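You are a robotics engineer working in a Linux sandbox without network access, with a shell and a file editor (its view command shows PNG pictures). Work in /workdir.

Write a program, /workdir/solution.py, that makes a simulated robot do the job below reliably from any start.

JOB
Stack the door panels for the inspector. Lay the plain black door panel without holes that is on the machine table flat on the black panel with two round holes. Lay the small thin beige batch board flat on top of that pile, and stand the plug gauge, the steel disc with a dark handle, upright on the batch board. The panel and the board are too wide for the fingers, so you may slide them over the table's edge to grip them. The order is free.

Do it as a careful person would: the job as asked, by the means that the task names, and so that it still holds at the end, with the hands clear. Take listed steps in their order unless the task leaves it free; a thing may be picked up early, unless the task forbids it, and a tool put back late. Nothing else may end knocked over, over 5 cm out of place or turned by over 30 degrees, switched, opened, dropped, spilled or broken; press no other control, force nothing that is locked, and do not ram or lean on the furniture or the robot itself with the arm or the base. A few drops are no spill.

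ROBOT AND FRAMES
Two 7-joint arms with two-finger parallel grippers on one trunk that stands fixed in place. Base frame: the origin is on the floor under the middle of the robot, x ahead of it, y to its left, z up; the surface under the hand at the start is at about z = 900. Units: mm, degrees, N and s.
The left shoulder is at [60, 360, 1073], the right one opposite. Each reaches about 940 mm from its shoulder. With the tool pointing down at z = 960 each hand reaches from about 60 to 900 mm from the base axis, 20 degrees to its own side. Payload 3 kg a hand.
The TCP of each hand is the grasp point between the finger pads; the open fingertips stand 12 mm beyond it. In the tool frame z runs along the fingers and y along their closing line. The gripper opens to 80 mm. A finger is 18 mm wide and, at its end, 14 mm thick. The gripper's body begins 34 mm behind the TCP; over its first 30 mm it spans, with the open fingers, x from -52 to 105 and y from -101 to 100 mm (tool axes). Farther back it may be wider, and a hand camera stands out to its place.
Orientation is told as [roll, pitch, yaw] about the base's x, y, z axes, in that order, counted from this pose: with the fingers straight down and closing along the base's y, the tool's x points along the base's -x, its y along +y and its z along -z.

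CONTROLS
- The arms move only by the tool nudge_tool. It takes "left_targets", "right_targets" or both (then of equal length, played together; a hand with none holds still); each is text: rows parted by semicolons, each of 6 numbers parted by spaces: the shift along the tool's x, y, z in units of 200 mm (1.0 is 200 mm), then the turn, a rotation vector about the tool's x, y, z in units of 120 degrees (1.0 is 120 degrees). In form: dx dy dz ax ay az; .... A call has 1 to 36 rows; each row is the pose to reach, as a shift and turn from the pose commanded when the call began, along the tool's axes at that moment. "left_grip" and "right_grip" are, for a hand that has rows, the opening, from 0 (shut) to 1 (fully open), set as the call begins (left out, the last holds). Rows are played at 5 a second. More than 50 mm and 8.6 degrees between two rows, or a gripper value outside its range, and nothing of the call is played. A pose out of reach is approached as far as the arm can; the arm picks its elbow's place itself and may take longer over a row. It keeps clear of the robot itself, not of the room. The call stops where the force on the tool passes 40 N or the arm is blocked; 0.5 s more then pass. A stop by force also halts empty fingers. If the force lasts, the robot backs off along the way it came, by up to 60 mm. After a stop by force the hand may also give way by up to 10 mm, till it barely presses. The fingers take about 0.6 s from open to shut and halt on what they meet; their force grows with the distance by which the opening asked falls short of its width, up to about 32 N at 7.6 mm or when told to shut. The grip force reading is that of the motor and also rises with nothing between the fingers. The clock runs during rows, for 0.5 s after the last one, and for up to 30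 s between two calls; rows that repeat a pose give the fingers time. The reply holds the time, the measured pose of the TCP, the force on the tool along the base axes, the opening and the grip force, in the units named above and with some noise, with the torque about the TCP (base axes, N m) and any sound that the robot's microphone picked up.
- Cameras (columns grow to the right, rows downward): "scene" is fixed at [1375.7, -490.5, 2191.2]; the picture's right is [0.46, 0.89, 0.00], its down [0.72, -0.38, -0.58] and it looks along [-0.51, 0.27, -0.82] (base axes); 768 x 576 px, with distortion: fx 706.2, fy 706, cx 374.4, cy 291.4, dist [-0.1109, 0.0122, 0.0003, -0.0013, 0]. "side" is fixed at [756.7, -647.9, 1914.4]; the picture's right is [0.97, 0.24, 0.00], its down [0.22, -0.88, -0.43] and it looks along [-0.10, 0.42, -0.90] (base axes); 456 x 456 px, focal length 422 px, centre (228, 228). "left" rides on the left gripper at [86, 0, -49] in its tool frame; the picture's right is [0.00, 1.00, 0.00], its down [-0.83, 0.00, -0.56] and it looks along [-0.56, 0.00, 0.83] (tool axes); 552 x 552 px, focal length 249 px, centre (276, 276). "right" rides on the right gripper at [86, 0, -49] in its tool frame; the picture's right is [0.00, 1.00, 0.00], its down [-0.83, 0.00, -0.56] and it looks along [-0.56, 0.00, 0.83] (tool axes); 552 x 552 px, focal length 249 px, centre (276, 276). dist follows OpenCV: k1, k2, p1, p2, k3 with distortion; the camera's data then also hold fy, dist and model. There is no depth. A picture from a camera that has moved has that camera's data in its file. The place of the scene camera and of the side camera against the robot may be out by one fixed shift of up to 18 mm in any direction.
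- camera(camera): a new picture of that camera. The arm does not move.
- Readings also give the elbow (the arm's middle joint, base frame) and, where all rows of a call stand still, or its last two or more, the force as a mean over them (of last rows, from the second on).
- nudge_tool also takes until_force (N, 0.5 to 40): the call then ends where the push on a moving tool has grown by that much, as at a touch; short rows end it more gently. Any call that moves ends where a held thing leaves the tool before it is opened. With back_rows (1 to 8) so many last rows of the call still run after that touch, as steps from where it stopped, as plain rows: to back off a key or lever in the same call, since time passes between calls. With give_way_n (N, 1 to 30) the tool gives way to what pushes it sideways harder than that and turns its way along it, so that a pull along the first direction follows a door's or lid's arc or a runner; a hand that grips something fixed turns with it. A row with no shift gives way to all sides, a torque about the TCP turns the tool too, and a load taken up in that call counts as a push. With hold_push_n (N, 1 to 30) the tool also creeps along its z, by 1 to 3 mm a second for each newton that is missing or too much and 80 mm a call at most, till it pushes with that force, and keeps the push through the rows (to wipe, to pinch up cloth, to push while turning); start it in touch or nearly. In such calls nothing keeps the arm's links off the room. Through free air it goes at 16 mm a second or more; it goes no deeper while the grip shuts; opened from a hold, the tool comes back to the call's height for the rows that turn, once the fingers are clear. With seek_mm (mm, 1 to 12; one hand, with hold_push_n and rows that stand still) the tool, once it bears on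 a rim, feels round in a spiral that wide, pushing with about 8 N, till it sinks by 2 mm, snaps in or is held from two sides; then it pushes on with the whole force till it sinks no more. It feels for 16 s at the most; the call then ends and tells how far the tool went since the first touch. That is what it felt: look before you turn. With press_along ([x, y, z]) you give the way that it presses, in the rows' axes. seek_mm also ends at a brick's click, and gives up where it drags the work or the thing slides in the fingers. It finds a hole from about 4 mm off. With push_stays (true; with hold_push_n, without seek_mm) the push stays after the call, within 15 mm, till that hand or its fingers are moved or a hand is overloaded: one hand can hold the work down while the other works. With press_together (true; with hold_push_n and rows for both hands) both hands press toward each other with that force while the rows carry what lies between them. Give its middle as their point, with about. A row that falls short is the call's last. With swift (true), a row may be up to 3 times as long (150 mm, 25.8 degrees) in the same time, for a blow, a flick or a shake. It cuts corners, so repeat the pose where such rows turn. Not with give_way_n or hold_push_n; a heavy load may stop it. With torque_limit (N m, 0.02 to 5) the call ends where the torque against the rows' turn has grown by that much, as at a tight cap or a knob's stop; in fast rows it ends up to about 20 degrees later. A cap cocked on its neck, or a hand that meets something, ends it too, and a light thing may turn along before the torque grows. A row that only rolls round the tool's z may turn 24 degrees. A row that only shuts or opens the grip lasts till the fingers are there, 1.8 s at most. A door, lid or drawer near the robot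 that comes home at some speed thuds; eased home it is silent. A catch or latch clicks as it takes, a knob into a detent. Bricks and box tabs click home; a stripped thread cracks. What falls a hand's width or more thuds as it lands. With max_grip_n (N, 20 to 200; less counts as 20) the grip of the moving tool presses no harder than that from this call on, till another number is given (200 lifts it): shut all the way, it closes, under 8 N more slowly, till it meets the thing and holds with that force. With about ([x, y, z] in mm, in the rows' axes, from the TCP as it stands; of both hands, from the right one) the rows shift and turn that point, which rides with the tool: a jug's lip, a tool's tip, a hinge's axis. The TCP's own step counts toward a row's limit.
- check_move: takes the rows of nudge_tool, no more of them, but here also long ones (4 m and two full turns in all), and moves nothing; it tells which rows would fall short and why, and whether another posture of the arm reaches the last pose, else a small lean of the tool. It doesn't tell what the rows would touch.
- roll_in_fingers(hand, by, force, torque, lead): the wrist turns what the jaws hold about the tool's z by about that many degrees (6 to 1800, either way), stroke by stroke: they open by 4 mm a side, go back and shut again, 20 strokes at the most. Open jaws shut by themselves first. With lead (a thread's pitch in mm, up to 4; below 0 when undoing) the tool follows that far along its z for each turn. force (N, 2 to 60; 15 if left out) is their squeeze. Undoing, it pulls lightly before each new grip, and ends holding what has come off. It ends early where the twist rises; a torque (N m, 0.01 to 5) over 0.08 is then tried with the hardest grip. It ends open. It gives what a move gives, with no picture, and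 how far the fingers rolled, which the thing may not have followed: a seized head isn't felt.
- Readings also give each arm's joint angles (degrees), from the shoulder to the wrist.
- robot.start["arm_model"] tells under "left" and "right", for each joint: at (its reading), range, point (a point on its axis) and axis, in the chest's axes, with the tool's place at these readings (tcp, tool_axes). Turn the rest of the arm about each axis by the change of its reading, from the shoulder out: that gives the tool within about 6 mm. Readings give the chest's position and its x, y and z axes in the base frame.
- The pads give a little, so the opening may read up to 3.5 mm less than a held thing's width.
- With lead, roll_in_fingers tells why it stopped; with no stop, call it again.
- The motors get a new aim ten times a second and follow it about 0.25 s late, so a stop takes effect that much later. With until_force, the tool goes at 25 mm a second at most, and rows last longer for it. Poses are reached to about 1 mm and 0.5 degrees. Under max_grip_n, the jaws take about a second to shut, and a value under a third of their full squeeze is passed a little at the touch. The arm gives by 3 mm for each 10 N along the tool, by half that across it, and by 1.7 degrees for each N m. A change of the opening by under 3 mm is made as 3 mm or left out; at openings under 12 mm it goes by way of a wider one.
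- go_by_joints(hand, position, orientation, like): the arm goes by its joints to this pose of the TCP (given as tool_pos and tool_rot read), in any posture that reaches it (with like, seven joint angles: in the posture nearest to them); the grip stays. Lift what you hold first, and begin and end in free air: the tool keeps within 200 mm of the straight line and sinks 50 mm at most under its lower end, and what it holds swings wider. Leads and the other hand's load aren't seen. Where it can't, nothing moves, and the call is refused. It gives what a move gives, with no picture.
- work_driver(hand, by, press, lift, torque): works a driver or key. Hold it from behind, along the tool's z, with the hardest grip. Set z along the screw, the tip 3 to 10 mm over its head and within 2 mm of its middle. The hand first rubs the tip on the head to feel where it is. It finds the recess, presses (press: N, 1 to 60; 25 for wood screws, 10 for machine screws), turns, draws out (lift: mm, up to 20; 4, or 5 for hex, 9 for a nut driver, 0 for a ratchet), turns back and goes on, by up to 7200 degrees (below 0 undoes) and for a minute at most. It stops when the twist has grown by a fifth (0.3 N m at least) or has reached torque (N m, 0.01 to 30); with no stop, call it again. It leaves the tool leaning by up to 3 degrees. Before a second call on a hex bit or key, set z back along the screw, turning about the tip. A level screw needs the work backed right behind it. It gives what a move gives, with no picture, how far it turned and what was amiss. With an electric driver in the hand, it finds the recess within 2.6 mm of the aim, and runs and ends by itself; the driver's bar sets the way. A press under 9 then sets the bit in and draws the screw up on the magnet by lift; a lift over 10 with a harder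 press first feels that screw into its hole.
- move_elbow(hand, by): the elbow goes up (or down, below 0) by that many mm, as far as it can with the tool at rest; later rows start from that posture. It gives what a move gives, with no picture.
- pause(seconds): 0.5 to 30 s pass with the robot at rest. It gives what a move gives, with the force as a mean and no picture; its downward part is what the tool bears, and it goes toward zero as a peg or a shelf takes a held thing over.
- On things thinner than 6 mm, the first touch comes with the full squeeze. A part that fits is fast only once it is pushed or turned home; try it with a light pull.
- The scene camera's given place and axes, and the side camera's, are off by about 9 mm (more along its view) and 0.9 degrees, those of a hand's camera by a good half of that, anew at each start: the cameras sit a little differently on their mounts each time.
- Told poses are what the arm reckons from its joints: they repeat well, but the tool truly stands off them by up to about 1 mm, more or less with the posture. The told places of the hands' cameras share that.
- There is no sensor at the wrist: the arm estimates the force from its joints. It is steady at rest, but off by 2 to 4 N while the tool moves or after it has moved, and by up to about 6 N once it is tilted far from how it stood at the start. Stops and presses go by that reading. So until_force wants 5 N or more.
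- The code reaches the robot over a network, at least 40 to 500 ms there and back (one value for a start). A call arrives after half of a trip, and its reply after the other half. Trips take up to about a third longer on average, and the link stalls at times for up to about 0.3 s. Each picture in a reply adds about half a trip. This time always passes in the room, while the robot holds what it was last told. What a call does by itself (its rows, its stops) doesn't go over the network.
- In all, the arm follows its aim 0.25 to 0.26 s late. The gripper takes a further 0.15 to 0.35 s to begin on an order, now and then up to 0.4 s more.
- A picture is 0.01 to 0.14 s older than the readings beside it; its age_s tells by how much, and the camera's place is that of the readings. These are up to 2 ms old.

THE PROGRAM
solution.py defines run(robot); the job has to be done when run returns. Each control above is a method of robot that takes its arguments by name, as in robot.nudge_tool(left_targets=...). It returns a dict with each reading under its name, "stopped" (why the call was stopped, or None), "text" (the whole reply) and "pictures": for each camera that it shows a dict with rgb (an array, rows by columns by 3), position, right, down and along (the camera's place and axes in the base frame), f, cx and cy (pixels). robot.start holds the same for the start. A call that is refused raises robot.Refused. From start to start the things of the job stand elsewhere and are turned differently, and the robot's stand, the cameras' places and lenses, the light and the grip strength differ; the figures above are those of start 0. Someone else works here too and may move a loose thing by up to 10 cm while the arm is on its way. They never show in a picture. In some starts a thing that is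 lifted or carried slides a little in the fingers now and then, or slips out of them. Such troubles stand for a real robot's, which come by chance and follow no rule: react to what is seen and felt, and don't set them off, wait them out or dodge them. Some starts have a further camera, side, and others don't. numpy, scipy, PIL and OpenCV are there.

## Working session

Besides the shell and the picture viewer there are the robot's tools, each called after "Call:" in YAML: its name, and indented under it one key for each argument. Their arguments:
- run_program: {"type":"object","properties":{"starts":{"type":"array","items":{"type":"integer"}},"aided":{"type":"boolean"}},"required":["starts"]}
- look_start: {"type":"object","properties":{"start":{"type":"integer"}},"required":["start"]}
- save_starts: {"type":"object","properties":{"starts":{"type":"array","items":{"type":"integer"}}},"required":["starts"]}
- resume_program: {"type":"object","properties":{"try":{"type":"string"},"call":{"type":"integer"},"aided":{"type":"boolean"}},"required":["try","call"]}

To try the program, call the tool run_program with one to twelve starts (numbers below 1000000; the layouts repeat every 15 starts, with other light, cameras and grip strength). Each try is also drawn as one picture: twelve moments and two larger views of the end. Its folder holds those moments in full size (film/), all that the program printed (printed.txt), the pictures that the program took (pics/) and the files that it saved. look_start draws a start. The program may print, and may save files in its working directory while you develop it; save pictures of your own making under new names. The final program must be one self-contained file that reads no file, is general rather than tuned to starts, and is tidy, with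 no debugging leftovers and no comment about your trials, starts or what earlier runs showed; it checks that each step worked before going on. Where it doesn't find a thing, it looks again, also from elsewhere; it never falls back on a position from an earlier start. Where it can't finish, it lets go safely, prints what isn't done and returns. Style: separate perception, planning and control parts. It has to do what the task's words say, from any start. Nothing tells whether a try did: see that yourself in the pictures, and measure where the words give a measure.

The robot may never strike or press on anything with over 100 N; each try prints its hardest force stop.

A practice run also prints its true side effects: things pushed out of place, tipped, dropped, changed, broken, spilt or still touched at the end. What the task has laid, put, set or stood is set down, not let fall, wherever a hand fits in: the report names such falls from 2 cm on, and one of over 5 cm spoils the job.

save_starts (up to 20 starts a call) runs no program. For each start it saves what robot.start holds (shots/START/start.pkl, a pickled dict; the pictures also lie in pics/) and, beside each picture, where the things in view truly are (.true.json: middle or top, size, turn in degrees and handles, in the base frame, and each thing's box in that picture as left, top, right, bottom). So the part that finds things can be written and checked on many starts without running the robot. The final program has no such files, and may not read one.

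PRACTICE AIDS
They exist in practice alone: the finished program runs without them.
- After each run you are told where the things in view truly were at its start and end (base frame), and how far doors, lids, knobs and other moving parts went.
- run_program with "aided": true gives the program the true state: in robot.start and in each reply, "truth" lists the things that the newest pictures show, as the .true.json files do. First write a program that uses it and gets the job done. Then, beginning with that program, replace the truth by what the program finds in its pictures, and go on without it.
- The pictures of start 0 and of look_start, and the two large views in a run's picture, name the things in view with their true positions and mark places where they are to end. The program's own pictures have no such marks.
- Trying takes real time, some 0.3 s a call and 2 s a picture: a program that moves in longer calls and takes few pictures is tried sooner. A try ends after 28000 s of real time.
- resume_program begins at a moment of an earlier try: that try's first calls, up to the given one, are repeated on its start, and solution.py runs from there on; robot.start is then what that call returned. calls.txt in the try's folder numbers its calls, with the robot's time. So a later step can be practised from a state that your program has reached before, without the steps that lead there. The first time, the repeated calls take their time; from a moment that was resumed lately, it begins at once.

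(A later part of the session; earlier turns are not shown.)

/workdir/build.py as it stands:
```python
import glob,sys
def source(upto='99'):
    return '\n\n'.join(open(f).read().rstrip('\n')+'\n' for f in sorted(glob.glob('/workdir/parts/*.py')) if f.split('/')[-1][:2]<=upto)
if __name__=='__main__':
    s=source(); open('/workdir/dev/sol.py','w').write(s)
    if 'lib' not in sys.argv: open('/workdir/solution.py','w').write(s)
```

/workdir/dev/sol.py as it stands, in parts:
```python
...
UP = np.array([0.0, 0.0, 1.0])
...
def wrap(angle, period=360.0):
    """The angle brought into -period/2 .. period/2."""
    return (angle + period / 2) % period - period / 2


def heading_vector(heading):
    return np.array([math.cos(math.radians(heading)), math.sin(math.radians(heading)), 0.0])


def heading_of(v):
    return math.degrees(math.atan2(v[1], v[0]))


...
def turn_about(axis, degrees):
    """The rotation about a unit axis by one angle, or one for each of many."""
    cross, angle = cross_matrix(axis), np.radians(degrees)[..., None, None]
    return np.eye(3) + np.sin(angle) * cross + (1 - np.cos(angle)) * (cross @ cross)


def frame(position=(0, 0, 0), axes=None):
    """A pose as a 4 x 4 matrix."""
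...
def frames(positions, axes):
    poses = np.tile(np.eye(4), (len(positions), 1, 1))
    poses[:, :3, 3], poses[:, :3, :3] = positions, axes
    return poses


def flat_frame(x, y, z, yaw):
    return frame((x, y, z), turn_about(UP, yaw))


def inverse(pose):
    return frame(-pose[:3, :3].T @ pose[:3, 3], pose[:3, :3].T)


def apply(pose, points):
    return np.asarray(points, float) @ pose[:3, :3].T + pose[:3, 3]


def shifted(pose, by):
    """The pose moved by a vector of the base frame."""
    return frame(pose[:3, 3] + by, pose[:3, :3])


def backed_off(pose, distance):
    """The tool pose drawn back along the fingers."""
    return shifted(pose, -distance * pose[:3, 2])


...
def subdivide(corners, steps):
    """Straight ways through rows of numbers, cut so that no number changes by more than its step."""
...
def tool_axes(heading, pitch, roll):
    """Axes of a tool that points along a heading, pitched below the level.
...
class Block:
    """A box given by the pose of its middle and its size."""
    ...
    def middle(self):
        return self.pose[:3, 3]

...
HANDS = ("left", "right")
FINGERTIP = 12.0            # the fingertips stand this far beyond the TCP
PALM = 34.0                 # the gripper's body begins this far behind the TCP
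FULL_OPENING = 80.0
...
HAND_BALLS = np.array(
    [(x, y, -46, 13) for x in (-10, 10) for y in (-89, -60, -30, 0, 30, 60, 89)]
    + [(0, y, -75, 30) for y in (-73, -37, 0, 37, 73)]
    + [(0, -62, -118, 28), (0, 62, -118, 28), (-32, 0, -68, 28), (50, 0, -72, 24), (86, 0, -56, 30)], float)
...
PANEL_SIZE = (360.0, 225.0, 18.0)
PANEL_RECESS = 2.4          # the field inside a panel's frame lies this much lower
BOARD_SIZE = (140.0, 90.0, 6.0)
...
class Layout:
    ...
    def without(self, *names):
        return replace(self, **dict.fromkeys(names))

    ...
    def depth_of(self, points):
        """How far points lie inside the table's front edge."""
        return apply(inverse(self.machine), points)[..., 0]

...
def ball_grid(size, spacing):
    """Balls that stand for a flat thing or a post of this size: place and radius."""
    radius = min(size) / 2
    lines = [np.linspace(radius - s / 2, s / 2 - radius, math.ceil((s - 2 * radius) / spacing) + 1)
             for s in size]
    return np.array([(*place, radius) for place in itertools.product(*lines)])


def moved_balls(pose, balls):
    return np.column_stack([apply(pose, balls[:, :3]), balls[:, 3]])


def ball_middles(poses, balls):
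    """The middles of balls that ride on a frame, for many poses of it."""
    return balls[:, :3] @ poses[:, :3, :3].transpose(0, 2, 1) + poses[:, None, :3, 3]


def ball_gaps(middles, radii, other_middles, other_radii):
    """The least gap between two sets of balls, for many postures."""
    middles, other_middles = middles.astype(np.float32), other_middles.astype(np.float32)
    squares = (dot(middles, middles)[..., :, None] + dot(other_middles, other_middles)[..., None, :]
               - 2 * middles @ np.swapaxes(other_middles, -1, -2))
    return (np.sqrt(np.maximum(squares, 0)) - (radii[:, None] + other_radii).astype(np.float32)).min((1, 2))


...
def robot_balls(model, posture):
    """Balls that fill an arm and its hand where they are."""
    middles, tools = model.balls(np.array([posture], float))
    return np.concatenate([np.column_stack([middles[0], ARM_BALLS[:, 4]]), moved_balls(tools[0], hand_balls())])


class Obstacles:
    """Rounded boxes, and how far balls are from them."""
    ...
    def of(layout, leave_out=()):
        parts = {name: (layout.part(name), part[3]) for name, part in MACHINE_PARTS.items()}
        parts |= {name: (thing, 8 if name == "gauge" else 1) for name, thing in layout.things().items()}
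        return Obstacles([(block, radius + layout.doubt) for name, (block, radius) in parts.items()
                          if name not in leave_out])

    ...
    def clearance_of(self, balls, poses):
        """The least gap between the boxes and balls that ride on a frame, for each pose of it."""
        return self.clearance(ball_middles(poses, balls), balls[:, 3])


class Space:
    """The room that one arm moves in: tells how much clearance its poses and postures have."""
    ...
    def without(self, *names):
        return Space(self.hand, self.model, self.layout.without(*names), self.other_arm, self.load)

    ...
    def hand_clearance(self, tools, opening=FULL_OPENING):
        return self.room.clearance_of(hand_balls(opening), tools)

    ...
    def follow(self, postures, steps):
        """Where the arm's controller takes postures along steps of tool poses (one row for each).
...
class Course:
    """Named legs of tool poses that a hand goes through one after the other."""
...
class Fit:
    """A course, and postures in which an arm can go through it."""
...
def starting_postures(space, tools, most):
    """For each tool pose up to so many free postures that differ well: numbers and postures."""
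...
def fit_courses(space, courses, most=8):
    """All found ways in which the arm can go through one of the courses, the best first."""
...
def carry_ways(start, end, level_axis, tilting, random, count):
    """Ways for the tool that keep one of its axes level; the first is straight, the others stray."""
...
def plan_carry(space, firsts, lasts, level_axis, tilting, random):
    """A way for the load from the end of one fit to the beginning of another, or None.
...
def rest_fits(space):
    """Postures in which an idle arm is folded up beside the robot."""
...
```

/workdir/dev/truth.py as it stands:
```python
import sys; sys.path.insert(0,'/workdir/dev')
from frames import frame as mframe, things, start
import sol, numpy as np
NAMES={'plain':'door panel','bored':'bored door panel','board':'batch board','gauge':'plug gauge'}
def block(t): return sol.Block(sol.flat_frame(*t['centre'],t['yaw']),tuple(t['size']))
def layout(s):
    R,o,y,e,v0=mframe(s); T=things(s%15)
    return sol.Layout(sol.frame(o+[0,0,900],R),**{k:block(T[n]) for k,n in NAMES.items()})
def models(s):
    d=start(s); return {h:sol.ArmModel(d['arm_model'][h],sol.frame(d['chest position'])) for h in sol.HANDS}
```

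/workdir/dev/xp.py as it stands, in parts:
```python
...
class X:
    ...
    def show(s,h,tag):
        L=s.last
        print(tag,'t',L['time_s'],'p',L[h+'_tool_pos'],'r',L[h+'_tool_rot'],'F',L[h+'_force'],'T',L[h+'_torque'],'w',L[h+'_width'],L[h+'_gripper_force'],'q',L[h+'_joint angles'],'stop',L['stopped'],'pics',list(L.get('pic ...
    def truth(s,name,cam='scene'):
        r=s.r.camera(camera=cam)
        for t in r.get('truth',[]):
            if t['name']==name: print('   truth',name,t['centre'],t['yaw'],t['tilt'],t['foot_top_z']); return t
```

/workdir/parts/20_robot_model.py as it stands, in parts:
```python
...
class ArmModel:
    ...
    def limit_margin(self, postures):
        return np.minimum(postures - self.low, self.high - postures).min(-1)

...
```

```bash
cd /workdir; cat > parts/54_skills.py <<'E'
# ======================================================================================
# Planning: sliding, gripping and laying flat things
# ======================================================================================

HOVER = 35.0                # fingers begin and end a slide this far over the thing
TRAVEL_PER_DEGREE = 4.0     # under two fingertips a thing turns only while it travels


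@dataclass(frozen=True)
class FlatKind:
    """How a panel or a board is handled."""
    size: tuple
    support: str            # what it is to lie on
    grip_yaw: float         # the fingers point this far off its long axis
    depth: float            # the gripped edge lies this far behind the TCP
    push: float             # the palm pushes it this far, to be sure of that depth
    release_tilt: float     # the least tilt at which the shut hand clears what it is laid on
    press_opening: float
    press_places: tuple     # where along its long axis it may be pressed
    recess: float
    turn_cost: float        # of each degree by which it is laid askew
    least_inside: float     # its middle stays this far inside the table's edge


FLAT_KINDS = {
    "plain": FlatKind(PANEL_SIZE, "bored", 90, PALM, 4, 26, 80, (0, -60, 60), PANEL_RECESS, 1.0, 22),
    "board": FlatKind(BOARD_SIZE, "plain", 0, 12, 0, 36, 44, (0,), 0, 0.2, 20),
}


def place_of(thing):
    return np.array([*thing.middle[:2], thing.yaw])


def placed(thing, place):
    """The thing lying flat at a place (x, y, yaw), at the same height."""
    return Block(flat_frame(place[0], place[1], thing.middle[2], place[2]), thing.size)


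def place_frames(places, height):
    return frames(np.column_stack([places[:, :2], np.full(len(places), height)]), turn_about(UP, places[:, 2]))


def rim_balls(size):
    balls = ball_grid(size, 15.0)
    return balls[(np.abs(balls[:, :2]) + balls[:, 3:] > np.array(size[:2]) / 2 - 1).any(1)]


class Slide:
    """Plans how a flat thing is slid by two fingertips that press on it."""

    def __init__(self, layout, name, support=None):
        self.layout, self.name, self.kind, self.support = layout, name, FLAT_KINDS[name], support
        self.thing = getattr(layout, name)
        under = ("table",) if support is None else ("table", "bored", support)
        self.around = Obstacles.of(layout, under + (name,))
        self.rim = rim_balls(self.thing.size)
        self.start = place_of(self.thing)

    def gaps(self, places):
        """How far the thing keeps from other things, and its middle inside what it lies on."""
        poses = place_frames(places, self.thing.middle[2])
        if self.support is None:
            inside = self.layout.depth_of(poses[:, :3, 3]) - self.kind.least_inside
        else:
            support = getattr(self.layout, self.support)
            inside = (np.array(support.size[:2]) / 2 - 45
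                      - np.abs(apply(inverse(support.pose), poses[:, :3, 3])[:, :2])).min(1)
        return np.array([self.around.clearance_of(self.rim, poses) - 14, inside])

    def ways(self, goal, random, count=60):
        """Free ways to the goal place as rows of x, y and yaw, the shortest first."""
        allowed = np.minimum(self.gaps(self.start[None]), 0) - 1
        turn = wrap(goal[2] - self.start[2], 180)
        ways = []
        for number in range(count):
            way_round = turn - 180 * np.sign(turn) if abs(turn) > 50 and number % 4 == 3 else turn
            corners = np.array([self.start, (*goal[:2], self.start[2] + way_round)])
            if number >= 4:
                between = corners[0] + random.random(3)[[0, 0, 2]] * (corners[1] - corners[0])
                between[:2] += random.normal(0, 2.0 * number, 2)
                corners = np.insert(corners, 1, between, axis=0)
            corners = self._with_zigzags(corners, random.uniform(0, 360))
            ways.append((np.linalg.norm(np.diff(corners[:, :2], axis=0), axis=1).sum() + 15 * len(corners), corners))
        for _, corners in sorted(ways, key=lambda pair: pair[0]):
            places = subdivide(corners, (22, 22, 6))
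            if (self.gaps(places) >= allowed).all():
                yield places

    @staticmethod
    def _with_zigzags(corners, heading):
        """Adds sideways travel where a way turns too fast for the thing to follow."""
        result = [corners[0]]
        for start, end in itertools.pairwise(corners):
            needed = TRAVEL_PER_DEGREE * (abs(end[2] - start[2]) - 2)
            for legs in itertools.count(1):
                points = np.linspace(start, end, legs + 1)
                points[1:-1] += 35 * heading_vector(heading) * (-1.0) ** np.arange(legs - 1)[:, None]
                travel = np.concatenate([[0], np.cumsum(np.linalg.norm(np.diff(points[:, :2], axis=0), axis=1))])
                if travel[-1] >= needed:
                    break
            points[:, 2] = start[2] + (end[2] - start[2]) * (travel + 1e-9) / (travel[-1] + 1e-9)
            result += list(points[1:])
        return np.array(result)

    def holds(self, pitch):
        """Tool poses, in the thing's frame, in which both fingertips touch its top, and their costs."""
        rise = FINGERTIP * math.sin(math.radians(pitch)) + 9 * math.cos(math.radians(pitch))
        height = self.thing.size[2] / 2 - self.kind.recess + rise
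        for along, heading, roll in itertools.product(self.kind.press_places, range(0, 360, 30),
                                                      (0,) if pitch == 90 else (0, 180)):
            axes = tool_axes(heading, pitch, roll)
            tip = FINGERTIP * axes[:, 2] * (1, 1, 0)
            yield frame((along, 0, height) - tip, axes), (90 - pitch) / 3 + abs(along) / 3

    def strokes(self, space, places):
        """Fits that slide the thing along the way, or along as much of it as the arm can."""
        poses = place_frames(places, self.thing.middle[2])
        clear = space.without(self.name)
        sliding = clear.holding(None)
        fits = []
        for pitch in (90, 72, 56, 42):
            runs, costs, free = [], [], []
            for hold, cost in self.holds(pitch):
                touching = poses @ hold
                hovering = frames(touching[:, :3, 3] + HOVER * UP, touching[:, :3, :3])
                steps = self._free_steps(space, clear, touching, hovering)
                if steps > 1:
                    runs.append(np.concatenate([hovering[:1], touching]))
                    costs.append(cost)
                    free.append(steps)
            fits += self._fit_runs(sliding, runs, costs, free) if runs else []
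            if any(fit.cost <= (90 - pitch) / 3 + 8 for fit in fits):
                break
        return sorted(fits, key=lambda fit: fit.cost)

    def _free_steps(self, space, clear, touching, hovering):
        """For how many steps the hand is free, both on the thing and lifted off it."""
        if space.room.clearance_of(HAND_BALLS, touching[:1])[0] < 8:
            return 0
        lifted = clear.hand_clearance(hovering, self.kind.press_opening) >= 15
        free = lifted & (clear.room.clearance_of(HAND_BALLS, touching) >= 8)
        return len(free) if free.all() else int(np.argmin(free))

    def _fit_runs(self, space, runs, costs, free):
        runs = np.array(runs)
        source, postures = starting_postures(space, runs[:, 0], 5)
        paths, clearances = space.follow(postures, runs[source])
        fits = []
        for number, path, clearance in zip(source, paths, clearances):
            steps = min(free[number], int((clearance[1:] >= 8).sum()))
            if steps > 1:
                run = runs[number, :steps + 1]
                left = len(runs[number]) - len(run)
                course = Course({"hover": [run[0]], "touch": [run[1]], "slide": list(run[2:]),
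                                 "leave": [shifted(run[-1], HOVER * UP)]},
                                costs[number] + (70 + 150 * left / len(runs[number]) if left else 0),
                                self.kind.press_opening)
                fits.append(Fit(space.hand, course, path[:steps + 1], clearance[steps]))
        return fits


@dataclass(frozen=True)
class EdgeGrip:
    """How a flat thing sits in fingers that came level at the middle of one of its edges.

    A bed is a flat frame under the thing's middle whose x points along the fingers.
    """
    kind: FlatKind
    roll: float
    tilt: float             # at which it is carried

    @property
    def length(self):
        return self.kind.size[0 if self.kind.grip_yaw == 0 else 1]

    @property
    def thickness(self):
        return self.kind.size[2]

    def _axes(self, bed, pitch):
        axes = tool_axes(heading_of(bed[:3, 0]), pitch, self.roll)
        return axes, axes[:, 1] * np.sign(self.roll), axes[:, 2]

    def holding(self, bed, tilt):
        """The shut hand's pose when the thing is tilted about its far lower edge."""
        axes, above, ahead = self._axes(bed, tilt)
        return frame(apply(bed, (self.length / 2, 0, 0)) - (self.length - self.kind.depth) * ahead
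                     + self.thickness / 2 * above, axes)

    def bearing(self, bed, rise, pitch, insertion):
        """The open hand's pose when the near edge rests on the lower finger, so far from its tip."""
        axes, above, ahead = self._axes(bed, pitch)
        edge = apply(bed, (self.length / 2 - math.sqrt(self.length ** 2 - rise ** 2), 0, rise))
        return frame(edge + FULL_OPENING / 2 * above + (insertion - FINGERTIP) * ahead, axes)

    def balls(self, sag):
        """The held thing in the tool frame, both straight and sagging by so many degrees."""
        width = self.kind.size[1 if self.kind.grip_yaw == 0 else 0]
        balls = ball_grid((width, self.thickness, self.length), 45.0) + (0, 0, self.length / 2 - self.kind.depth, 0)
        sagging = moved_balls(frame(axes=turn_about((1, 0, 0), sag * np.sign(self.roll))), balls)
        return np.concatenate([balls, sagging[balls[:, 2] > 0]])

    def headroom(self, sag):
        """By how much the thing is lifted so that its far edge is well clear, even if it sags."""
        sines = np.sin(np.radians([self.tilt, min(90.0, self.tilt + sag)]))
        return 40 + (self.length - self.kind.depth) * (sines[1] - sines[0])

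    def pick(self, bed, sag):
        """Reaches in at an overhanging edge, tilts the thing on its far edge and lifts it."""
        bed = bed @ frame((self.kind.push, 0, 0))
        level = self.holding(bed, 0)
        tilting = [self.holding(bed, tilt) for tilt in subdivide([0, self.tilt], 7.0)[1:]]
        return Course({"ready": [backed_off(level, self.kind.depth + FINGERTIP + 22)], "reach": [level],
                       "tilt": tilting, "lift": [shifted(tilting[-1], self.headroom(sag) * UP)]})

    def lay(self, bed, sag, last_pitch=54.0):
        """Sets the far edge down, lowers the near one on the open hand's finger and draws that out."""
        low = self.kind.release_tilt
        lowering = [self.holding(bed, tilt) for tilt in subdivide([self.tilt, low], 7.0)]
        drop = math.asin((FULL_OPENING - self.thickness) / 2 / self.length)
        opened = (self.length * math.sin(math.radians(low) - drop), low, self.kind.depth + FINGERTIP - 2)
        sine, cosine = math.sin(math.radians(last_pitch)), math.cos(math.radians(last_pitch))
        last = (3 + 14 * cosine + 14 * sine, last_pitch, 14)
        halfway = (np.array(opened) + last) / 2 + (0, (last_pitch - low) / 4, 0)
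        easing = [self.bearing(bed, *state) for state in subdivide([opened, halfway, last], (15, 7, 15))[1:]]
        drawn = shifted(easing[-1], -38 * bed[:3, 0])
        return Course({"above": [shifted(lowering[0], self.headroom(sag) * UP)], "land": lowering, "ease": easing,
                       "draw": [drawn], "leave": [shifted(drawn, 45 * UP - 8 * bed[:3, 0])]})


def bed_of(thing, heading):
    return flat_frame(*thing.middle[:2], thing.middle[2] - thing.size[2] / 2, heading)


@dataclass
class Transfer:
    """How one hand takes a thing up, carries it and puts it down."""
    grip: object
    carry: Carry


class FlatTransfer:
    """Plans how a flat thing gets from the table's edge onto its support."""

    def __init__(self, spaces, name, sag, random):
        self.spaces, self.name, self.kind, self.sag, self.random = spaces, name, FLAT_KINDS[name], sag, random
        self.layout = next(iter(spaces.values())).layout
        self.thing, self.support = getattr(self.layout, name), getattr(self.layout, self.kind.support)
        self.grips = [EdgeGrip(self.kind, roll, tilt) for tilt in (50, self.kind.release_tilt + 4) for roll in (90, -90)]
        self._lays = {}

    def loaded(self, hand, grip):
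        return self.spaces[hand].without(self.name).holding(grip.balls(self.sag))

    def lays(self, hand, grip):
        """The fits that lay the thing on its support, grouped by course, the best first."""
        if (hand, grip) not in self._lays:
            space = self.loaded(hand, grip)
            courses = [course for course in self._lay_courses(grip) if self._is_free(space, course, "ease")]
            self._lays[hand, grip] = by_course(fit_courses(space, courses))
        return self._lays[hand, grip]

    def _lay_courses(self, grip):
        recess = PANEL_RECESS if self.name == "board" else 0.0
        askews = (0, -10, 10, -22, 22, -35, 35, -50, 50, -70, 70, 90)
        for side, askew, (shift, cost) in itertools.product((0, 180), askews, ((0, 0), (30, 25), (-30, 25))):
            heading = self.support.yaw + self.kind.grip_yaw + side + askew
            bed = flat_frame(*self.support.middle[:2], self.support.top - recess, heading) @ frame((shift, 0, 0))
            course = grip.lay(bed, self.sag)
            course.cost = cost + self.kind.turn_cost * (abs(askew) + 12 * (askew != 0)) + (50 - grip.tilt) / 2
            yield course

    @staticmethod
    def _is_free(space, course, let_go_in=None):
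        """Whether the hand is free all along the course, and the load while it is held."""
        held = itertools.takewhile(lambda name: name != let_go_in, course.legs)
        poses = np.array([pose for name in held for pose in course.legs[name] if name != "ready"])
        standing = Obstacles.of(space.layout, ("table", "bored", "plain", "board"))
        return space.hand_clearance(course.steps).min() >= 0.5 and standing.clearance_of(space.load, poses).min() >= 6

    def picks(self, hand, grip, places):
        """The fits that take the thing up from each of these places, grouped by course."""
        space = self.loaded(hand, grip)
        courses = []
        for place in places:
            heading = self.layout.inward + wrap(place[2] + self.kind.grip_yaw - self.layout.inward, 180)
            course = grip.pick(bed_of(placed(self.thing, place), heading), self.sag)
            course.place = place
            if self._is_free(space, course):
                courses.append(course)
        return by_course(fit_courses(space, courses))

    def edge_places(self):
        """Places where the thing overhangs the table's edge enough for the lower finger."""
        reach = self.grips[0].length / 2 - self.kind.depth - self.kind.push - FINGERTIP
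        along = apply(inverse(self.layout.machine), self.thing.middle)[1]
        places = []
        for slant, shift in itertools.product((0, -15, 15, -30, 30, -42, 42), range(-450, 451, 45)):
            inside = reach * math.cos(math.radians(slant)) - 9 * abs(math.sin(math.radians(slant))) - 15
            places.append((*apply(self.layout.machine, (inside, along + shift, 0))[:2],
                           self.layout.inward + slant + self.kind.grip_yaw))
        places = np.array(places)
        return places[(Slide(self.layout, self.name).gaps(places) >= 0).all(0)]

    def place_cost(self, place):
        slant = abs(wrap(place[2] + self.kind.grip_yaw - self.layout.inward, 180))
        return (np.linalg.norm(place[:2] - self.thing.middle[:2]) / 10 + slant ** 2 / 60
                + abs(wrap(place[2] - self.thing.yaw, 180)) / 3)

    def options(self, places):
        """Ways to bring the thing from one of these places onto its support, the best first."""
        pairs = []
        for hand, grip in itertools.product(self.spaces, self.grips):
            lays = self.lays(hand, grip)[:8]
            picks = self.picks(hand, grip, places) if lays else []
            for pick, lay in itertools.product(picks, lays):
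                turn = abs(wrap(heading_of(pick[0].course.steps[-1][:3, 2]) - heading_of(lay[0].course.steps[0][:3, 2])))
                pairs.append((pick[0].cost + lay[0].cost + self.place_cost(pick[0].course.place) + turn / 10,
                              hand, grip, pick, lay))
        failures = {}
        while pairs and sum(failures.values()) < 60:
            pair = min(pairs, key=lambda p: p[0] + 8 * (failures.get(id(p[3]), 0) + failures.get(id(p[4]), 0)))
            pairs = [other for other in pairs if other is not pair]
            _, hand, grip, pick, lay = pair
            carry = plan_carry(self.loaded(hand, grip), pick, lay, 0, 10.0, self.random)
            for group in (pick, lay):
                failures[id(group)] = failures.get(id(group), 0) + 1
            if carry is not None:
                yield Transfer(grip, carry)


def by_course(fits):
    groups = {}
    for fit in fits:
        groups.setdefault(id(fit.course), []).append(fit)
    return list(groups.values())
E
cat > dev/plantest.py <<'E'
import truth,sol,numpy as np,time,sys
from sol import *
def rested(s):
    rng=np.random.default_rng(0)
    L=truth.layout(s); M=truth.models(s); d=truth.start(s); Q={h:np.array(d[h+'_joint angles']) for h in HANDS}
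    for h,o in (HANDS,HANDS[::-1]):
        Q[h]=rest_fits(Space(h,M[h],L,robot_balls(M[o],Q[o])))[0].postures[0]
    return L,M,Q
def spaces(L,M,Q): return {h:Space(h,M[h],L,robot_balls(M[o],Q[o])) for h,o in (HANDS,HANDS[::-1])}
def uv(L,p): return '(%.0f,%.0f,%.0f)'%(*apply(inverse(L.machine),(p[0],p[1],0))[:2],wrap(p[2]-L.inward))
def stacked(L,name):
    sup=getattr(L,FLAT_KINDS[name].support); th=getattr(L,name)
    return replace(L,**{name:Block(flat_frame(*sup.middle[:2],sup.top+th.size[2]/2-(2.4 if name=='board' else 0),sup.yaw),th.size)})
if __name__=='__main__':
  for s in map(int,sys.argv[1:]):
    L,M,Q=rested(s); rng=np.random.default_rng(0)
    for name in ('plain','board'):
        S=spaces(L,M,Q); t=time.time()
        ft=FlatTransfer(S,name,15 if name=='plain' else 5,rng); sl=Slide(L,name); msg='NONE'
        for n,tr in enumerate(ft.options(ft.edge_places())):
            c=tr.carry; way=next(sl.ways(c.first.course.place,rng),None)
            if way is None: continue
            t1=time.time()-t
            st=sorted([f for h in HANDS for f in sl.strokes(S[h],way)],key=lambda f:f.cost)
            hd=heading_of(c.last.course.steps[0][:3,2])
            msg='n%d %s roll %d tilt %d spot %s cl %.0f | lay head %.0f cost %.0f cl %.0f | carry %d swing %.0f | way %d stroke %s t1 %.1f'%(n,c.first.hand,tr.grip.roll,tr.grip.tilt,uv(L,c.first.course.place),c.first.clearance,wrap(hd-L.inward),c.last.course.cost,c.last.clearance,len(c.steps),np.abs(c.swing[0]-c.swing[-1]).max(),len(way),st and '%s %d cost %.0f cl %.0f'%(st[0].hand,len(st[0].postures)-1,st[0].course.cost,st[0].clearance),t1)
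            break
        print(s,name,msg,'t %.1f'%(time.time()-t),flush=True)
        L=stacked(L,name)
E
python3 build.py lib; cd dev; export OMP_NUM_THREADS=1 OPENBLAS_NUM_THREADS=1; (python3 plantest.py 0 1 2 3 4 5 6 > /tmp/a.txt 2>&1 &) ; python3 plantest.py 7 8 9 10 11 12 13 14 >/tmp/b.txt 2>&1; sleep 5; cat /tmp/a.txt /tmp/b.txt
```

```text
0 plain n0 right roll 90 tilt 30 spot (43,7,105) cl 28 | lay head 12 cost 10 cl 34 | carry 14 swing 12 | way 9 stroke left 9 cost 6 cl 27 t1 2.1 t 2.2
0 board n0 right roll 90 tilt 50 spot (27,-881,15) cl 57 | lay head 102 cost 0 cl 80 | carry 19 swing 0 | way 10 stroke right 10 cost 0 cl 27 t1 3.5 t 3.6
1 plain NONE t 3.6
1 board n0 right roll 90 tilt 50 spot (27,-857,15) cl 68 | lay head 59 cost 0 cl 26 | carry 14 swing 24 | way 8 stroke right 8 cost 0 cl 41 t1 2.1 t 2.1
2 plain NONE t 4.2
2 board n0 left roll 90 tilt 50 spot (27,-813,15) cl 76 | lay head 88 cost 0 cl 80 | carry 14 swing 4 | way 10 stroke left 10 cost 6 cl 73 t1 2.8 t 2.8
3 plain n0 right roll -90 tilt 30 spot (43,27,105) cl 68 | lay head 174 cost 10 cl 1 | carry 29 swing 98 | way 5 stroke left 5 cost 31 cl 29 t1 2.3 t 2.4
3 board n0 right roll 90 tilt 50 spot (27,-927,15) cl 34 | lay head 106 cost 7 cl 34 | carry 19 swing 6 | way 7 stroke right 7 cost 6 cl 26 t1 3.0 t 3.0
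4 plain n0 right roll -90 tilt 30 spot (43,-57,105) cl 44 | lay head 165 cost 10 cl 56 | carry 39 swing 6 | way 10 stroke left 10 cost 31 cl 26 t1 3.1 t 3.2
4 board n0 right roll 90 tilt 50 spot (31,-900,0) cl 29 | lay head 75 cost 0 cl 62 | carry 14 swing 3 | way 8 stroke right 8 cost 0 cl 64 t1 2.0 t 2.0
5 plain n0 right roll -90 tilt 50 spot (43,-130,105) cl 27 | lay head 18 cost 0 cl 33 | carry 17 swing 8 | way 6 stroke left 6 cost 26 cl 32 t1 3.2 t 3.3
5 board n0 right roll 90 tilt 50 spot (27,-944,15) cl 43 | lay head 108 cost 0 cl 80 | carry 18 swing 7 | way 5 stroke right 5 cost 0 cl 32 t1 3.1 t 3.2
6 plain n0 right roll -90 tilt 50 spot (43,-215,105) cl 31 | lay head 90 cost 0 cl 86 | carry 21 swing 8 | way 16 stroke left 16 cost 31 cl 22 t1 3.5 t 3.6
6 board n0 right roll 90 tilt 50 spot (27,-1045,15) cl 25 | lay head 0 cost 0 cl 15 | carry 16 swing 0 | way 6 stroke right 6 cost 0 cl 78 t1 2.8 t 2.8
7 plain n0 right roll 90 tilt 30 spot (48,49,90) cl 83 | lay head -28 cost 44 cl 30 | carry 31 swing 17 | way 8 stroke right 8 cost 31 cl 12 t1 3.1 t 3.2
7 board n0 right roll 90 tilt 50 spot (27,-910,15) cl 27 | lay head 84 cost 0 cl 80 | carry 17 swing 3 | way 8 stroke right 8 cost 0 cl 56 t1 2.3 t 2.4
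8 plain n0 right roll 90 tilt 30 spot (43,28,105) cl 81 | lay head -178 cost 10 cl 71 | carry 35 swing 3 | way 10 stroke right 10 cost 26 cl 27 t1 3.0 t 3.1
8 board n0 right roll 90 tilt 50 spot (27,-901,15) cl 41 | lay head 92 cost 0 cl 56 | carry 15 swing 3 | way 11 stroke right 11 cost 0 cl 70 t1 2.3 t 2.3
9 plain n0 right roll -90 tilt 50 spot (43,-73,105) cl 68 | lay head -6 cost 0 cl 36 | carry 16 swing 0 | way 9 stroke left 9 cost 26 cl 30 t1 3.3 t 3.5
9 board n0 right roll 90 tilt 50 spot (27,-863,15) cl 29 | lay head 84 cost 0 cl 80 | carry 14 swing 5 | way 6 stroke right 6 cost 0 cl 78 t1 3.3 t 3.4
10 plain n0 left roll -90 tilt 30 spot (43,-5,75) cl 55 | lay head -140 cost 10 cl 86 | carry 43 swing 24 | way 7 stroke [] t1 5.3 t 5.3
10 board n0 left roll 90 tilt 50 spot (27,-864,-15) cl 54 | lay head -50 cost 0 cl 25 | carry 9 swing 1 | way 9 stroke right 9 cost 0 cl 55 t1 3.5 t 3.5
11 plain n0 right roll -90 tilt 50 spot (43,-243,105) cl 39 | lay head 11 cost 0 cl 46 | carry 14 swing 87 | way 16 stroke [] t1 3.5 t 3.5
11 board n0 right roll 90 tilt 50 spot (27,-1060,15) cl 51 | lay head 101 cost 0 cl 80 | carry 18 swing 9 | way 10 stroke right 10 cost 0 cl 73 t1 3.7 t 3.7
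12 plain NONE t 5.3
12 board n0 right roll 90 tilt 50 spot (27,-1129,15) cl 30 | lay head 95 cost 0 cl 80 | carry 23 swing 33 | way 18 stroke right 18 cost 0 cl 27 t1 3.6 t 3.7
13 plain n0 right roll -90 tilt 50 spot (43,-63,105) cl 33 | lay head -7 cost 0 cl 86 | carry 15 swing 11 | way 6 stroke left 6 cost 31 cl 31 t1 3.0 t 3.0
13 board n0 right roll 90 tilt 50 spot (27,-864,15) cl 29 | lay head 83 cost 0 cl 80 | carry 16 swing 0 | way 9 stroke right 9 cost 0 cl 42 t1 3.0 t 3.0
14 plain n0 right roll -90 tilt 50 spot (43,-125,105) cl 31 | lay head 19 cost 82 cl 45 | carry 22 swing 4 | way 11 stroke right 5 cost 176 cl 20 t1 2.8 t 2.9
14 board n0 right roll 90 tilt 50 spot (27,-945,15) cl 40 | lay head 9 cost 4 cl 67 | carry 15 swing 17 | way 12 stroke right 12 cost 0 cl 47 t1 3.1 t 3.1
```

```bash
cd /workdir; python3 - <<'E'
s=open('parts/54_skills.py').read()
s=s.replace("hovering = frames(touching[:, :3, 3] + HOVER * UP, touching[:, :3, :3])","hovering = touching @ frame((0, 0, HOVER / hold[2, 2]))")
s=s.replace('"leave": [shifted(run[-1], HOVER * UP)]}','"leave": [backed_off(run[-1], -HOVER / run[-1][2, 2])]}')
s=s.replace("HOVER = 35.0 ","HOVER = 30.0 ").replace("(0, -60, 60), PANEL","(0, -55, 55, -110, 110), PANEL")
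open('parts/54_skills.py','w').write(s)
E
python3 build.py lib; cd dev; export OMP_NUM_THREADS=1 OPENBLAS_NUM_THREADS=1; python3 - <<'E'
from plantest import *
for s in (1,2,12):
    L,M,Q=rested(s); rng=np.random.default_rng(0); S=spaces(L,M,Q)
    ft=FlatTransfer(S,'plain',15,rng); P=ft.edge_places(); print(s,len(P))
    for h in HANDS:
        for g in ft.grips:
            la=ft.lays(h,g); pi=ft.picks(h,g,P)
            print(' ',h,g.roll,g.tilt,'lays',[(round(wrap(heading_of(f[0].course.steps[0][:3,2])-L.inward)),round(f[0].cost)) for f in la[:5]],'picks',len(pi),[uv(L,f[0].course.place)+'%.0f'%f[0].clearance for f in pi[:3]])
E
python3 plantest.py 10 11 14 | grep plain
```

```text
1 47
  left 90 50 lays [] picks 6 ['(35,-64,120)53', '(35,-19,120)33', '(35,26,120)36']
  left -90 50 lays [] picks 8 ['(43,116,75)36', '(35,-19,60)42', '(35,26,60)53']
  left 90 30 lays [] picks 23 ['(43,26,75)44', '(43,71,75)31', '(43,-19,105)31']
  left -90 30 lays [] picks 28 ['(43,26,75)39', '(43,71,75)31', '(43,116,75)36']
  right 90 50 lays [(149, 0), (139, 22), (149, 25), (127, 34), (-53, 36)] picks 15 ['(48,-109,90)83', '(47,-64,90)69', '(48,71,90)53']
  right -90 50 lays [(149, 0), (139, 22), (149, 25), (127, 34), (-53, 36)] picks 14 ['(48,-109,90)83', '(47,-64,90)69', '(48,71,90)53']
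  right 90 30 lays [(149, 10), (139, 32), (149, 35), (127, 44), (159, 48)] picks 35 ['(48,-109,90)83', '(47,-64,90)38', '(47,-19,90)56']
  right -90 30 lays [(149, 10), (139, 32), (149, 35), (127, 44), (159, 48)] picks 34 ['(48,-109,90)83', '(47,-64,90)83', '(47,-19,90)55']
2 45
  left 90 50 lays [(-2, 0), (178, 4), (168, 22), (-172, 22), (-12, 22)] picks 0 []
  left -90 50 lays [(-2, 0), (178, 4), (168, 22), (-172, 22), (-12, 22)] picks 0 []
  left 90 30 lays [(-2, 10), (178, 14), (168, 32), (-172, 32), (-12, 32)] picks 1 ['(35,98,60)24']
  left -90 30 lays [(-2, 10), (178, 14), (168, 32), (-172, 32), (-12, 32)] picks 5 ['(35,98,60)40', '(25,53,48)36', '(25,143,48)51']
  right 90 50 lays [(8, 25), (20, 34), (33, 47), (20, 59), (8, 71)] picks 0 []
  right -90 50 lays [(-2, 0), (-12, 22), (8, 25), (20, 34), (33, 47)] picks 0 []
  right 90 30 lays [(8, 32), (-24, 44), (20, 44), (-2, 56), (8, 57)] picks 0 []
  right -90 30 lays [(-2, 10), (-12, 32), (8, 32), (-2, 35), (-2, 35)] picks 0 []
12 39
  left 90 50 lays [(-175, 0), (5, 0), (175, 22), (-165, 22), (-5, 22)] picks 1 ['(43,117,75)5']
  left -90 50 lays [(-175, 0), (5, 0), (175, 22), (-165, 22), (-5, 22)] picks 4 ['(43,117,75)32', '(25,27,48)40', '(25,-18,48)21']
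  left 90 30 lays [(-175, 10), (5, 10), (175, 32), (-5, 32), (15, 32)] picks 3 ['(35,72,60)16', '(35,117,60)13', '(43,117,75)5']
  left -90 30 lays [(-175, 10), (5, 10), (175, 32), (-165, 32), (-5, 32)] picks 9 ['(43,117,75)36', '(35,72,60)35', '(35,117,60)36']
  right 90 50 lays [(-175, 0), (5, 0), (175, 22), (-5, 22), (15, 22)] picks 0 []
  right -90 50 lays [(-175, 0), (5, 0), (-5, 22), (15, 22), (-175, 25)] picks 0 []
  right 90 30 lays [(-175, 10), (5, 10), (175, 32), (-5, 32), (15, 32)] picks 0 []
  right -90 30 lays [(5, 10), (-5, 32), (15, 32), (-175, 35), (5, 35)] picks 0 []
10 plain n0 left roll -90 tilt 30 spot (43,-5,75) cl 55 | lay head -140 cost 10 cl 86 | carry 43 swing 24 | way 7 stroke left 7 cost 43 cl 28 t1 4.4 t 4.5
11 plain n0 right roll -90 tilt 50 spot (43,-243,105) cl 39 | lay head 11 cost 0 cl 46 | carry 14 swing 87 | way 16 stroke left 16 cost 48 cl 26 t1 2.9 t 3.1
14 plain n0 right roll -90 tilt 50 spot (43,-125,105) cl 31 | lay head 19 cost 82 cl 45 | carry 22 swing 4 | way 11 stroke right 11 cost 30 cl 32 t1 2.7 t 2.9
```

```bash
cd /workdir/dev; export OMP_NUM_THREADS=1 OPENBLAS_NUM_THREADS=1; cat > dbg_carry.py <<'E'
from plantest import *
def why(space,q):
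    arm,tools=space.model.balls(q[None]); radii=ARM_BALLS[:,4]; riders=ball_middles(tools,space.riders)
    d={'room':space.room.clearance(arm[:,~space.BASE],radii[~space.BASE]+10)[0],
    'self':ball_gaps(arm[:,space.BASE],radii[space.BASE],arm[:,space.WRIST],radii[space.WRIST])[0]-10,
    'rider':ball_gaps(arm[:,space.UPPER],radii[space.UPPER],riders,space.riders[:,3])[0]-15,
    'lim%d'%(1+np.argmin(np.minimum(q-space.model.low,space.model.high-q))):(space.model.limit_margin(q)-6)*4}
    k=min(d,key=d.get); return k if d[k]<0 else 'lag'
from collections import Counter
for s,h,gi in ((1,'right',2),(1,'right',3),(2,'left',3),(12,'left',3),(12,'left',1)):
    L,M,Q=rested(s); rng=np.random.default_rng(0); S=spaces(L,M,Q)
    ft=FlatTransfer(S,'plain',15,rng); P=ft.edge_places(); g=ft.grips[gi]
    la=ft.lays(h,g)[0]; pi=ft.picks(h,g,P)[0]; space=ft.loaded(h,g)
    start,end=pi[0].course.steps[-1],la[0].course.steps[0]
    middle=space.load[:,:3].mean(0)
    inside=min(60.0,*(L.depth_of(apply(p,middle))-5 for p in (start,end)))
    W=list(carry_ways(start,end,0,10.,rng,160))
    st=np.array([[L.depth_of(w[:,:3,:3]@middle+w[:,:3,3]).min()>=inside,space.hand_clearance(w,30.).min()>=8,space.room.clearance_of(space.load,w).min()>=8] for w in W])
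    print(s,h,g.roll,g.tilt,uv(L,pi[0].course.place),'inside',inside,st.mean(0),st.all(1).sum())
    print('  pick q',[f.postures[-1].round().tolist() for f in pi[:4]]); print('  lay q',[f.postures[0].round().tolist() for f in la[:4]])
    C=Counter()
    for w in [w for w,ok in zip(W,st.all(1)) if ok][:10]:
        for fits,k,ww,tag in ((pi,-1,w,'f'),(la,0,w[::-1],'b')):
            p,c=space.follow(np.array([f.postures[k] for f in fits]),np.array([ww]*len(fits)))
            n=(c>=0).sum(1); i=n.argmax()
            C[tag,round(n[i]/len(ww),1),why(space,p[i,min(n[i],len(ww)-1)])]+=1
    print('  ',sorted(C.items()))
E
python3 dbg_carry.py
```

```text
1 right 90 30 (48,-109,90) inside 60.0 [0.5375  0.7875  0.09375] 4
  pick q [[-84.0, 29.0, 128.0, 144.0, -83.0, 87.0, -144.0], [-51.0, 77.0, 113.0, 145.0, -111.0, 134.0, -149.0], [35.0, -17.0, 2.0, 145.0, -70.0, 65.0, -148.0], [-64.0, 51.0, 115.0, 144.0, -95.0, 110.0, -144.0]]
  lay q [[6.0, 61.0, -92.0, 92.0, 41.0, 149.0, -113.0], [-119.0, 77.0, 99.0, 100.0, -17.0, 120.0, -11.0], [61.0, -77.0, -81.0, 100.0, -17.0, 120.0, -11.0], [-72.0, 15.0, 18.0, 100.0, 19.0, 121.0, -65.0]]
   [(('b', np.float64(0.3), 'room'), 1), (('b', np.float64(0.6), 'lim4'), 1), (('b', np.float64(0.7), 'lim6'), 1), (('b', np.float64(0.7), 'lim7'), 1), (('f', np.float64(0.1), 'lim4'), 1), (('f', np.float64(0.1), 'self'), 1), (('f', np.float64(0.2), 'lim2'), 1), (('f', np.float64(0.2), 'lim4'), 1)]
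1 right -90 30 (48,-109,90) inside 60.0 [0.50625 0.83125 0.0875 ] 2
  pick q [[-84.0, 29.0, 128.0, 144.0, -83.0, 87.0, 36.0], [-51.0, 77.0, 113.0, 145.0, -111.0, 134.0, 31.0], [35.0, -17.0, 2.0, 145.0, -70.0, 65.0, 32.0], [-64.0, 51.0, 115.0, 144.0, -95.0, 110.0, 36.0]]
  lay q [[6.0, 61.0, -92.0, 92.0, 41.0, 149.0, 67.0], [-20.0, 19.0, -41.0, 99.0, 26.0, 126.0, 103.0], [0.0, 32.0, -69.0, 97.0, 32.0, 133.0, 91.0], [5.0, 47.0, -83.0, 95.0, 37.0, 141.0, 79.0]]
   [(('b', np.float64(0.3), 'room'), 1), (('b', np.float64(0.7), 'lim4'), 1), (('f', np.float64(0.1), 'lim4'), 2)]
2 left -90 30 (35,98,60) inside 50.89172778581849 [0.4875  0.7     0.09375] 3
  pick q [[-96.0, -32.0, -29.0, 155.0, 44.0, 78.0, -32.0], [124.0, 70.0, 113.0, 158.0, -1.0, 60.0, 6.0], [84.0, 32.0, 151.0, 155.0, 44.0, 78.0, -32.0], [-56.0, -70.0, -67.0, 158.0, -1.0, 60.0, 6.0]]
  lay q [[-20.0, -29.0, 29.0, 152.0, -71.0, 33.0, -161.0], [-42.0, -40.0, 48.0, 155.0, -51.0, 20.0, -173.0], [130.0, 49.0, -122.0, 158.0, -26.0, 13.0, -191.0], [-50.0, -49.0, 58.0, 158.0, -26.0, 13.0, -191.0]]
   [(('b', np.float64(0.3), 'lim4'), 1), (('b', np.float64(0.4), 'lim4'), 1), (('b', np.float64(0.5), 'lim4'), 1), (('f', np.float64(0.1), 'lim4'), 3)]
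12 left -90 30 (43,117,75) inside 60.0 [0.21875 0.40625 0.13125] 2
  pick q [[-87.0, -32.0, 20.0, 156.0, 76.0, 75.0, -32.0], [-20.0, -40.0, -39.0, 159.0, 51.0, 43.0, -17.0], [-16.0, -43.0, -43.0, 160.0, 46.0, 40.0, -14.0], [33.0, 79.0, -120.0, 156.0, 106.0, 134.0, -31.0]]
  lay q [[67.0, 58.0, -77.0, 69.0, 67.0, 150.0, -77.0], [-128.0, -39.0, 140.0, 72.0, 46.0, 134.0, -65.0], [-12.0, 44.0, 56.0, 77.0, 10.0, 117.0, -35.0], [39.0, 34.0, -19.0, 73.0, 38.0, 129.0, -59.0]]
   [(('b', np.float64(0.7), 'lim4'), 1), (('b', np.float64(0.8), 'self'), 1), (('f', np.float64(0.1), 'lim4'), 2)]
12 left -90 50 (43,117,75) inside 44.963188727163526 [0.31875 0.16875 0.     ] 0
  pick q [[-85.0, -37.0, 30.0, 147.0, 62.0, 68.0, -11.0], [-26.0, -34.0, -21.0, 151.0, 33.0, 45.0, 9.0], [-22.0, -35.0, -24.0, 151.0, 30.0, 44.0, 11.0], [-14.0, -38.0, -32.0, 152.0, 22.0, 42.0, 17.0]]
  lay q [[89.0, 67.0, -106.0, 87.0, 68.0, 146.0, -89.0], [-116.0, -15.0, 142.0, 93.0, 29.0, 110.0, -59.0], [26.0, 12.0, 5.0, 94.0, 23.0, 107.0, -53.0], [-91.0, -67.0, 74.0, 87.0, 68.0, 146.0, -89.0]]
   []
```

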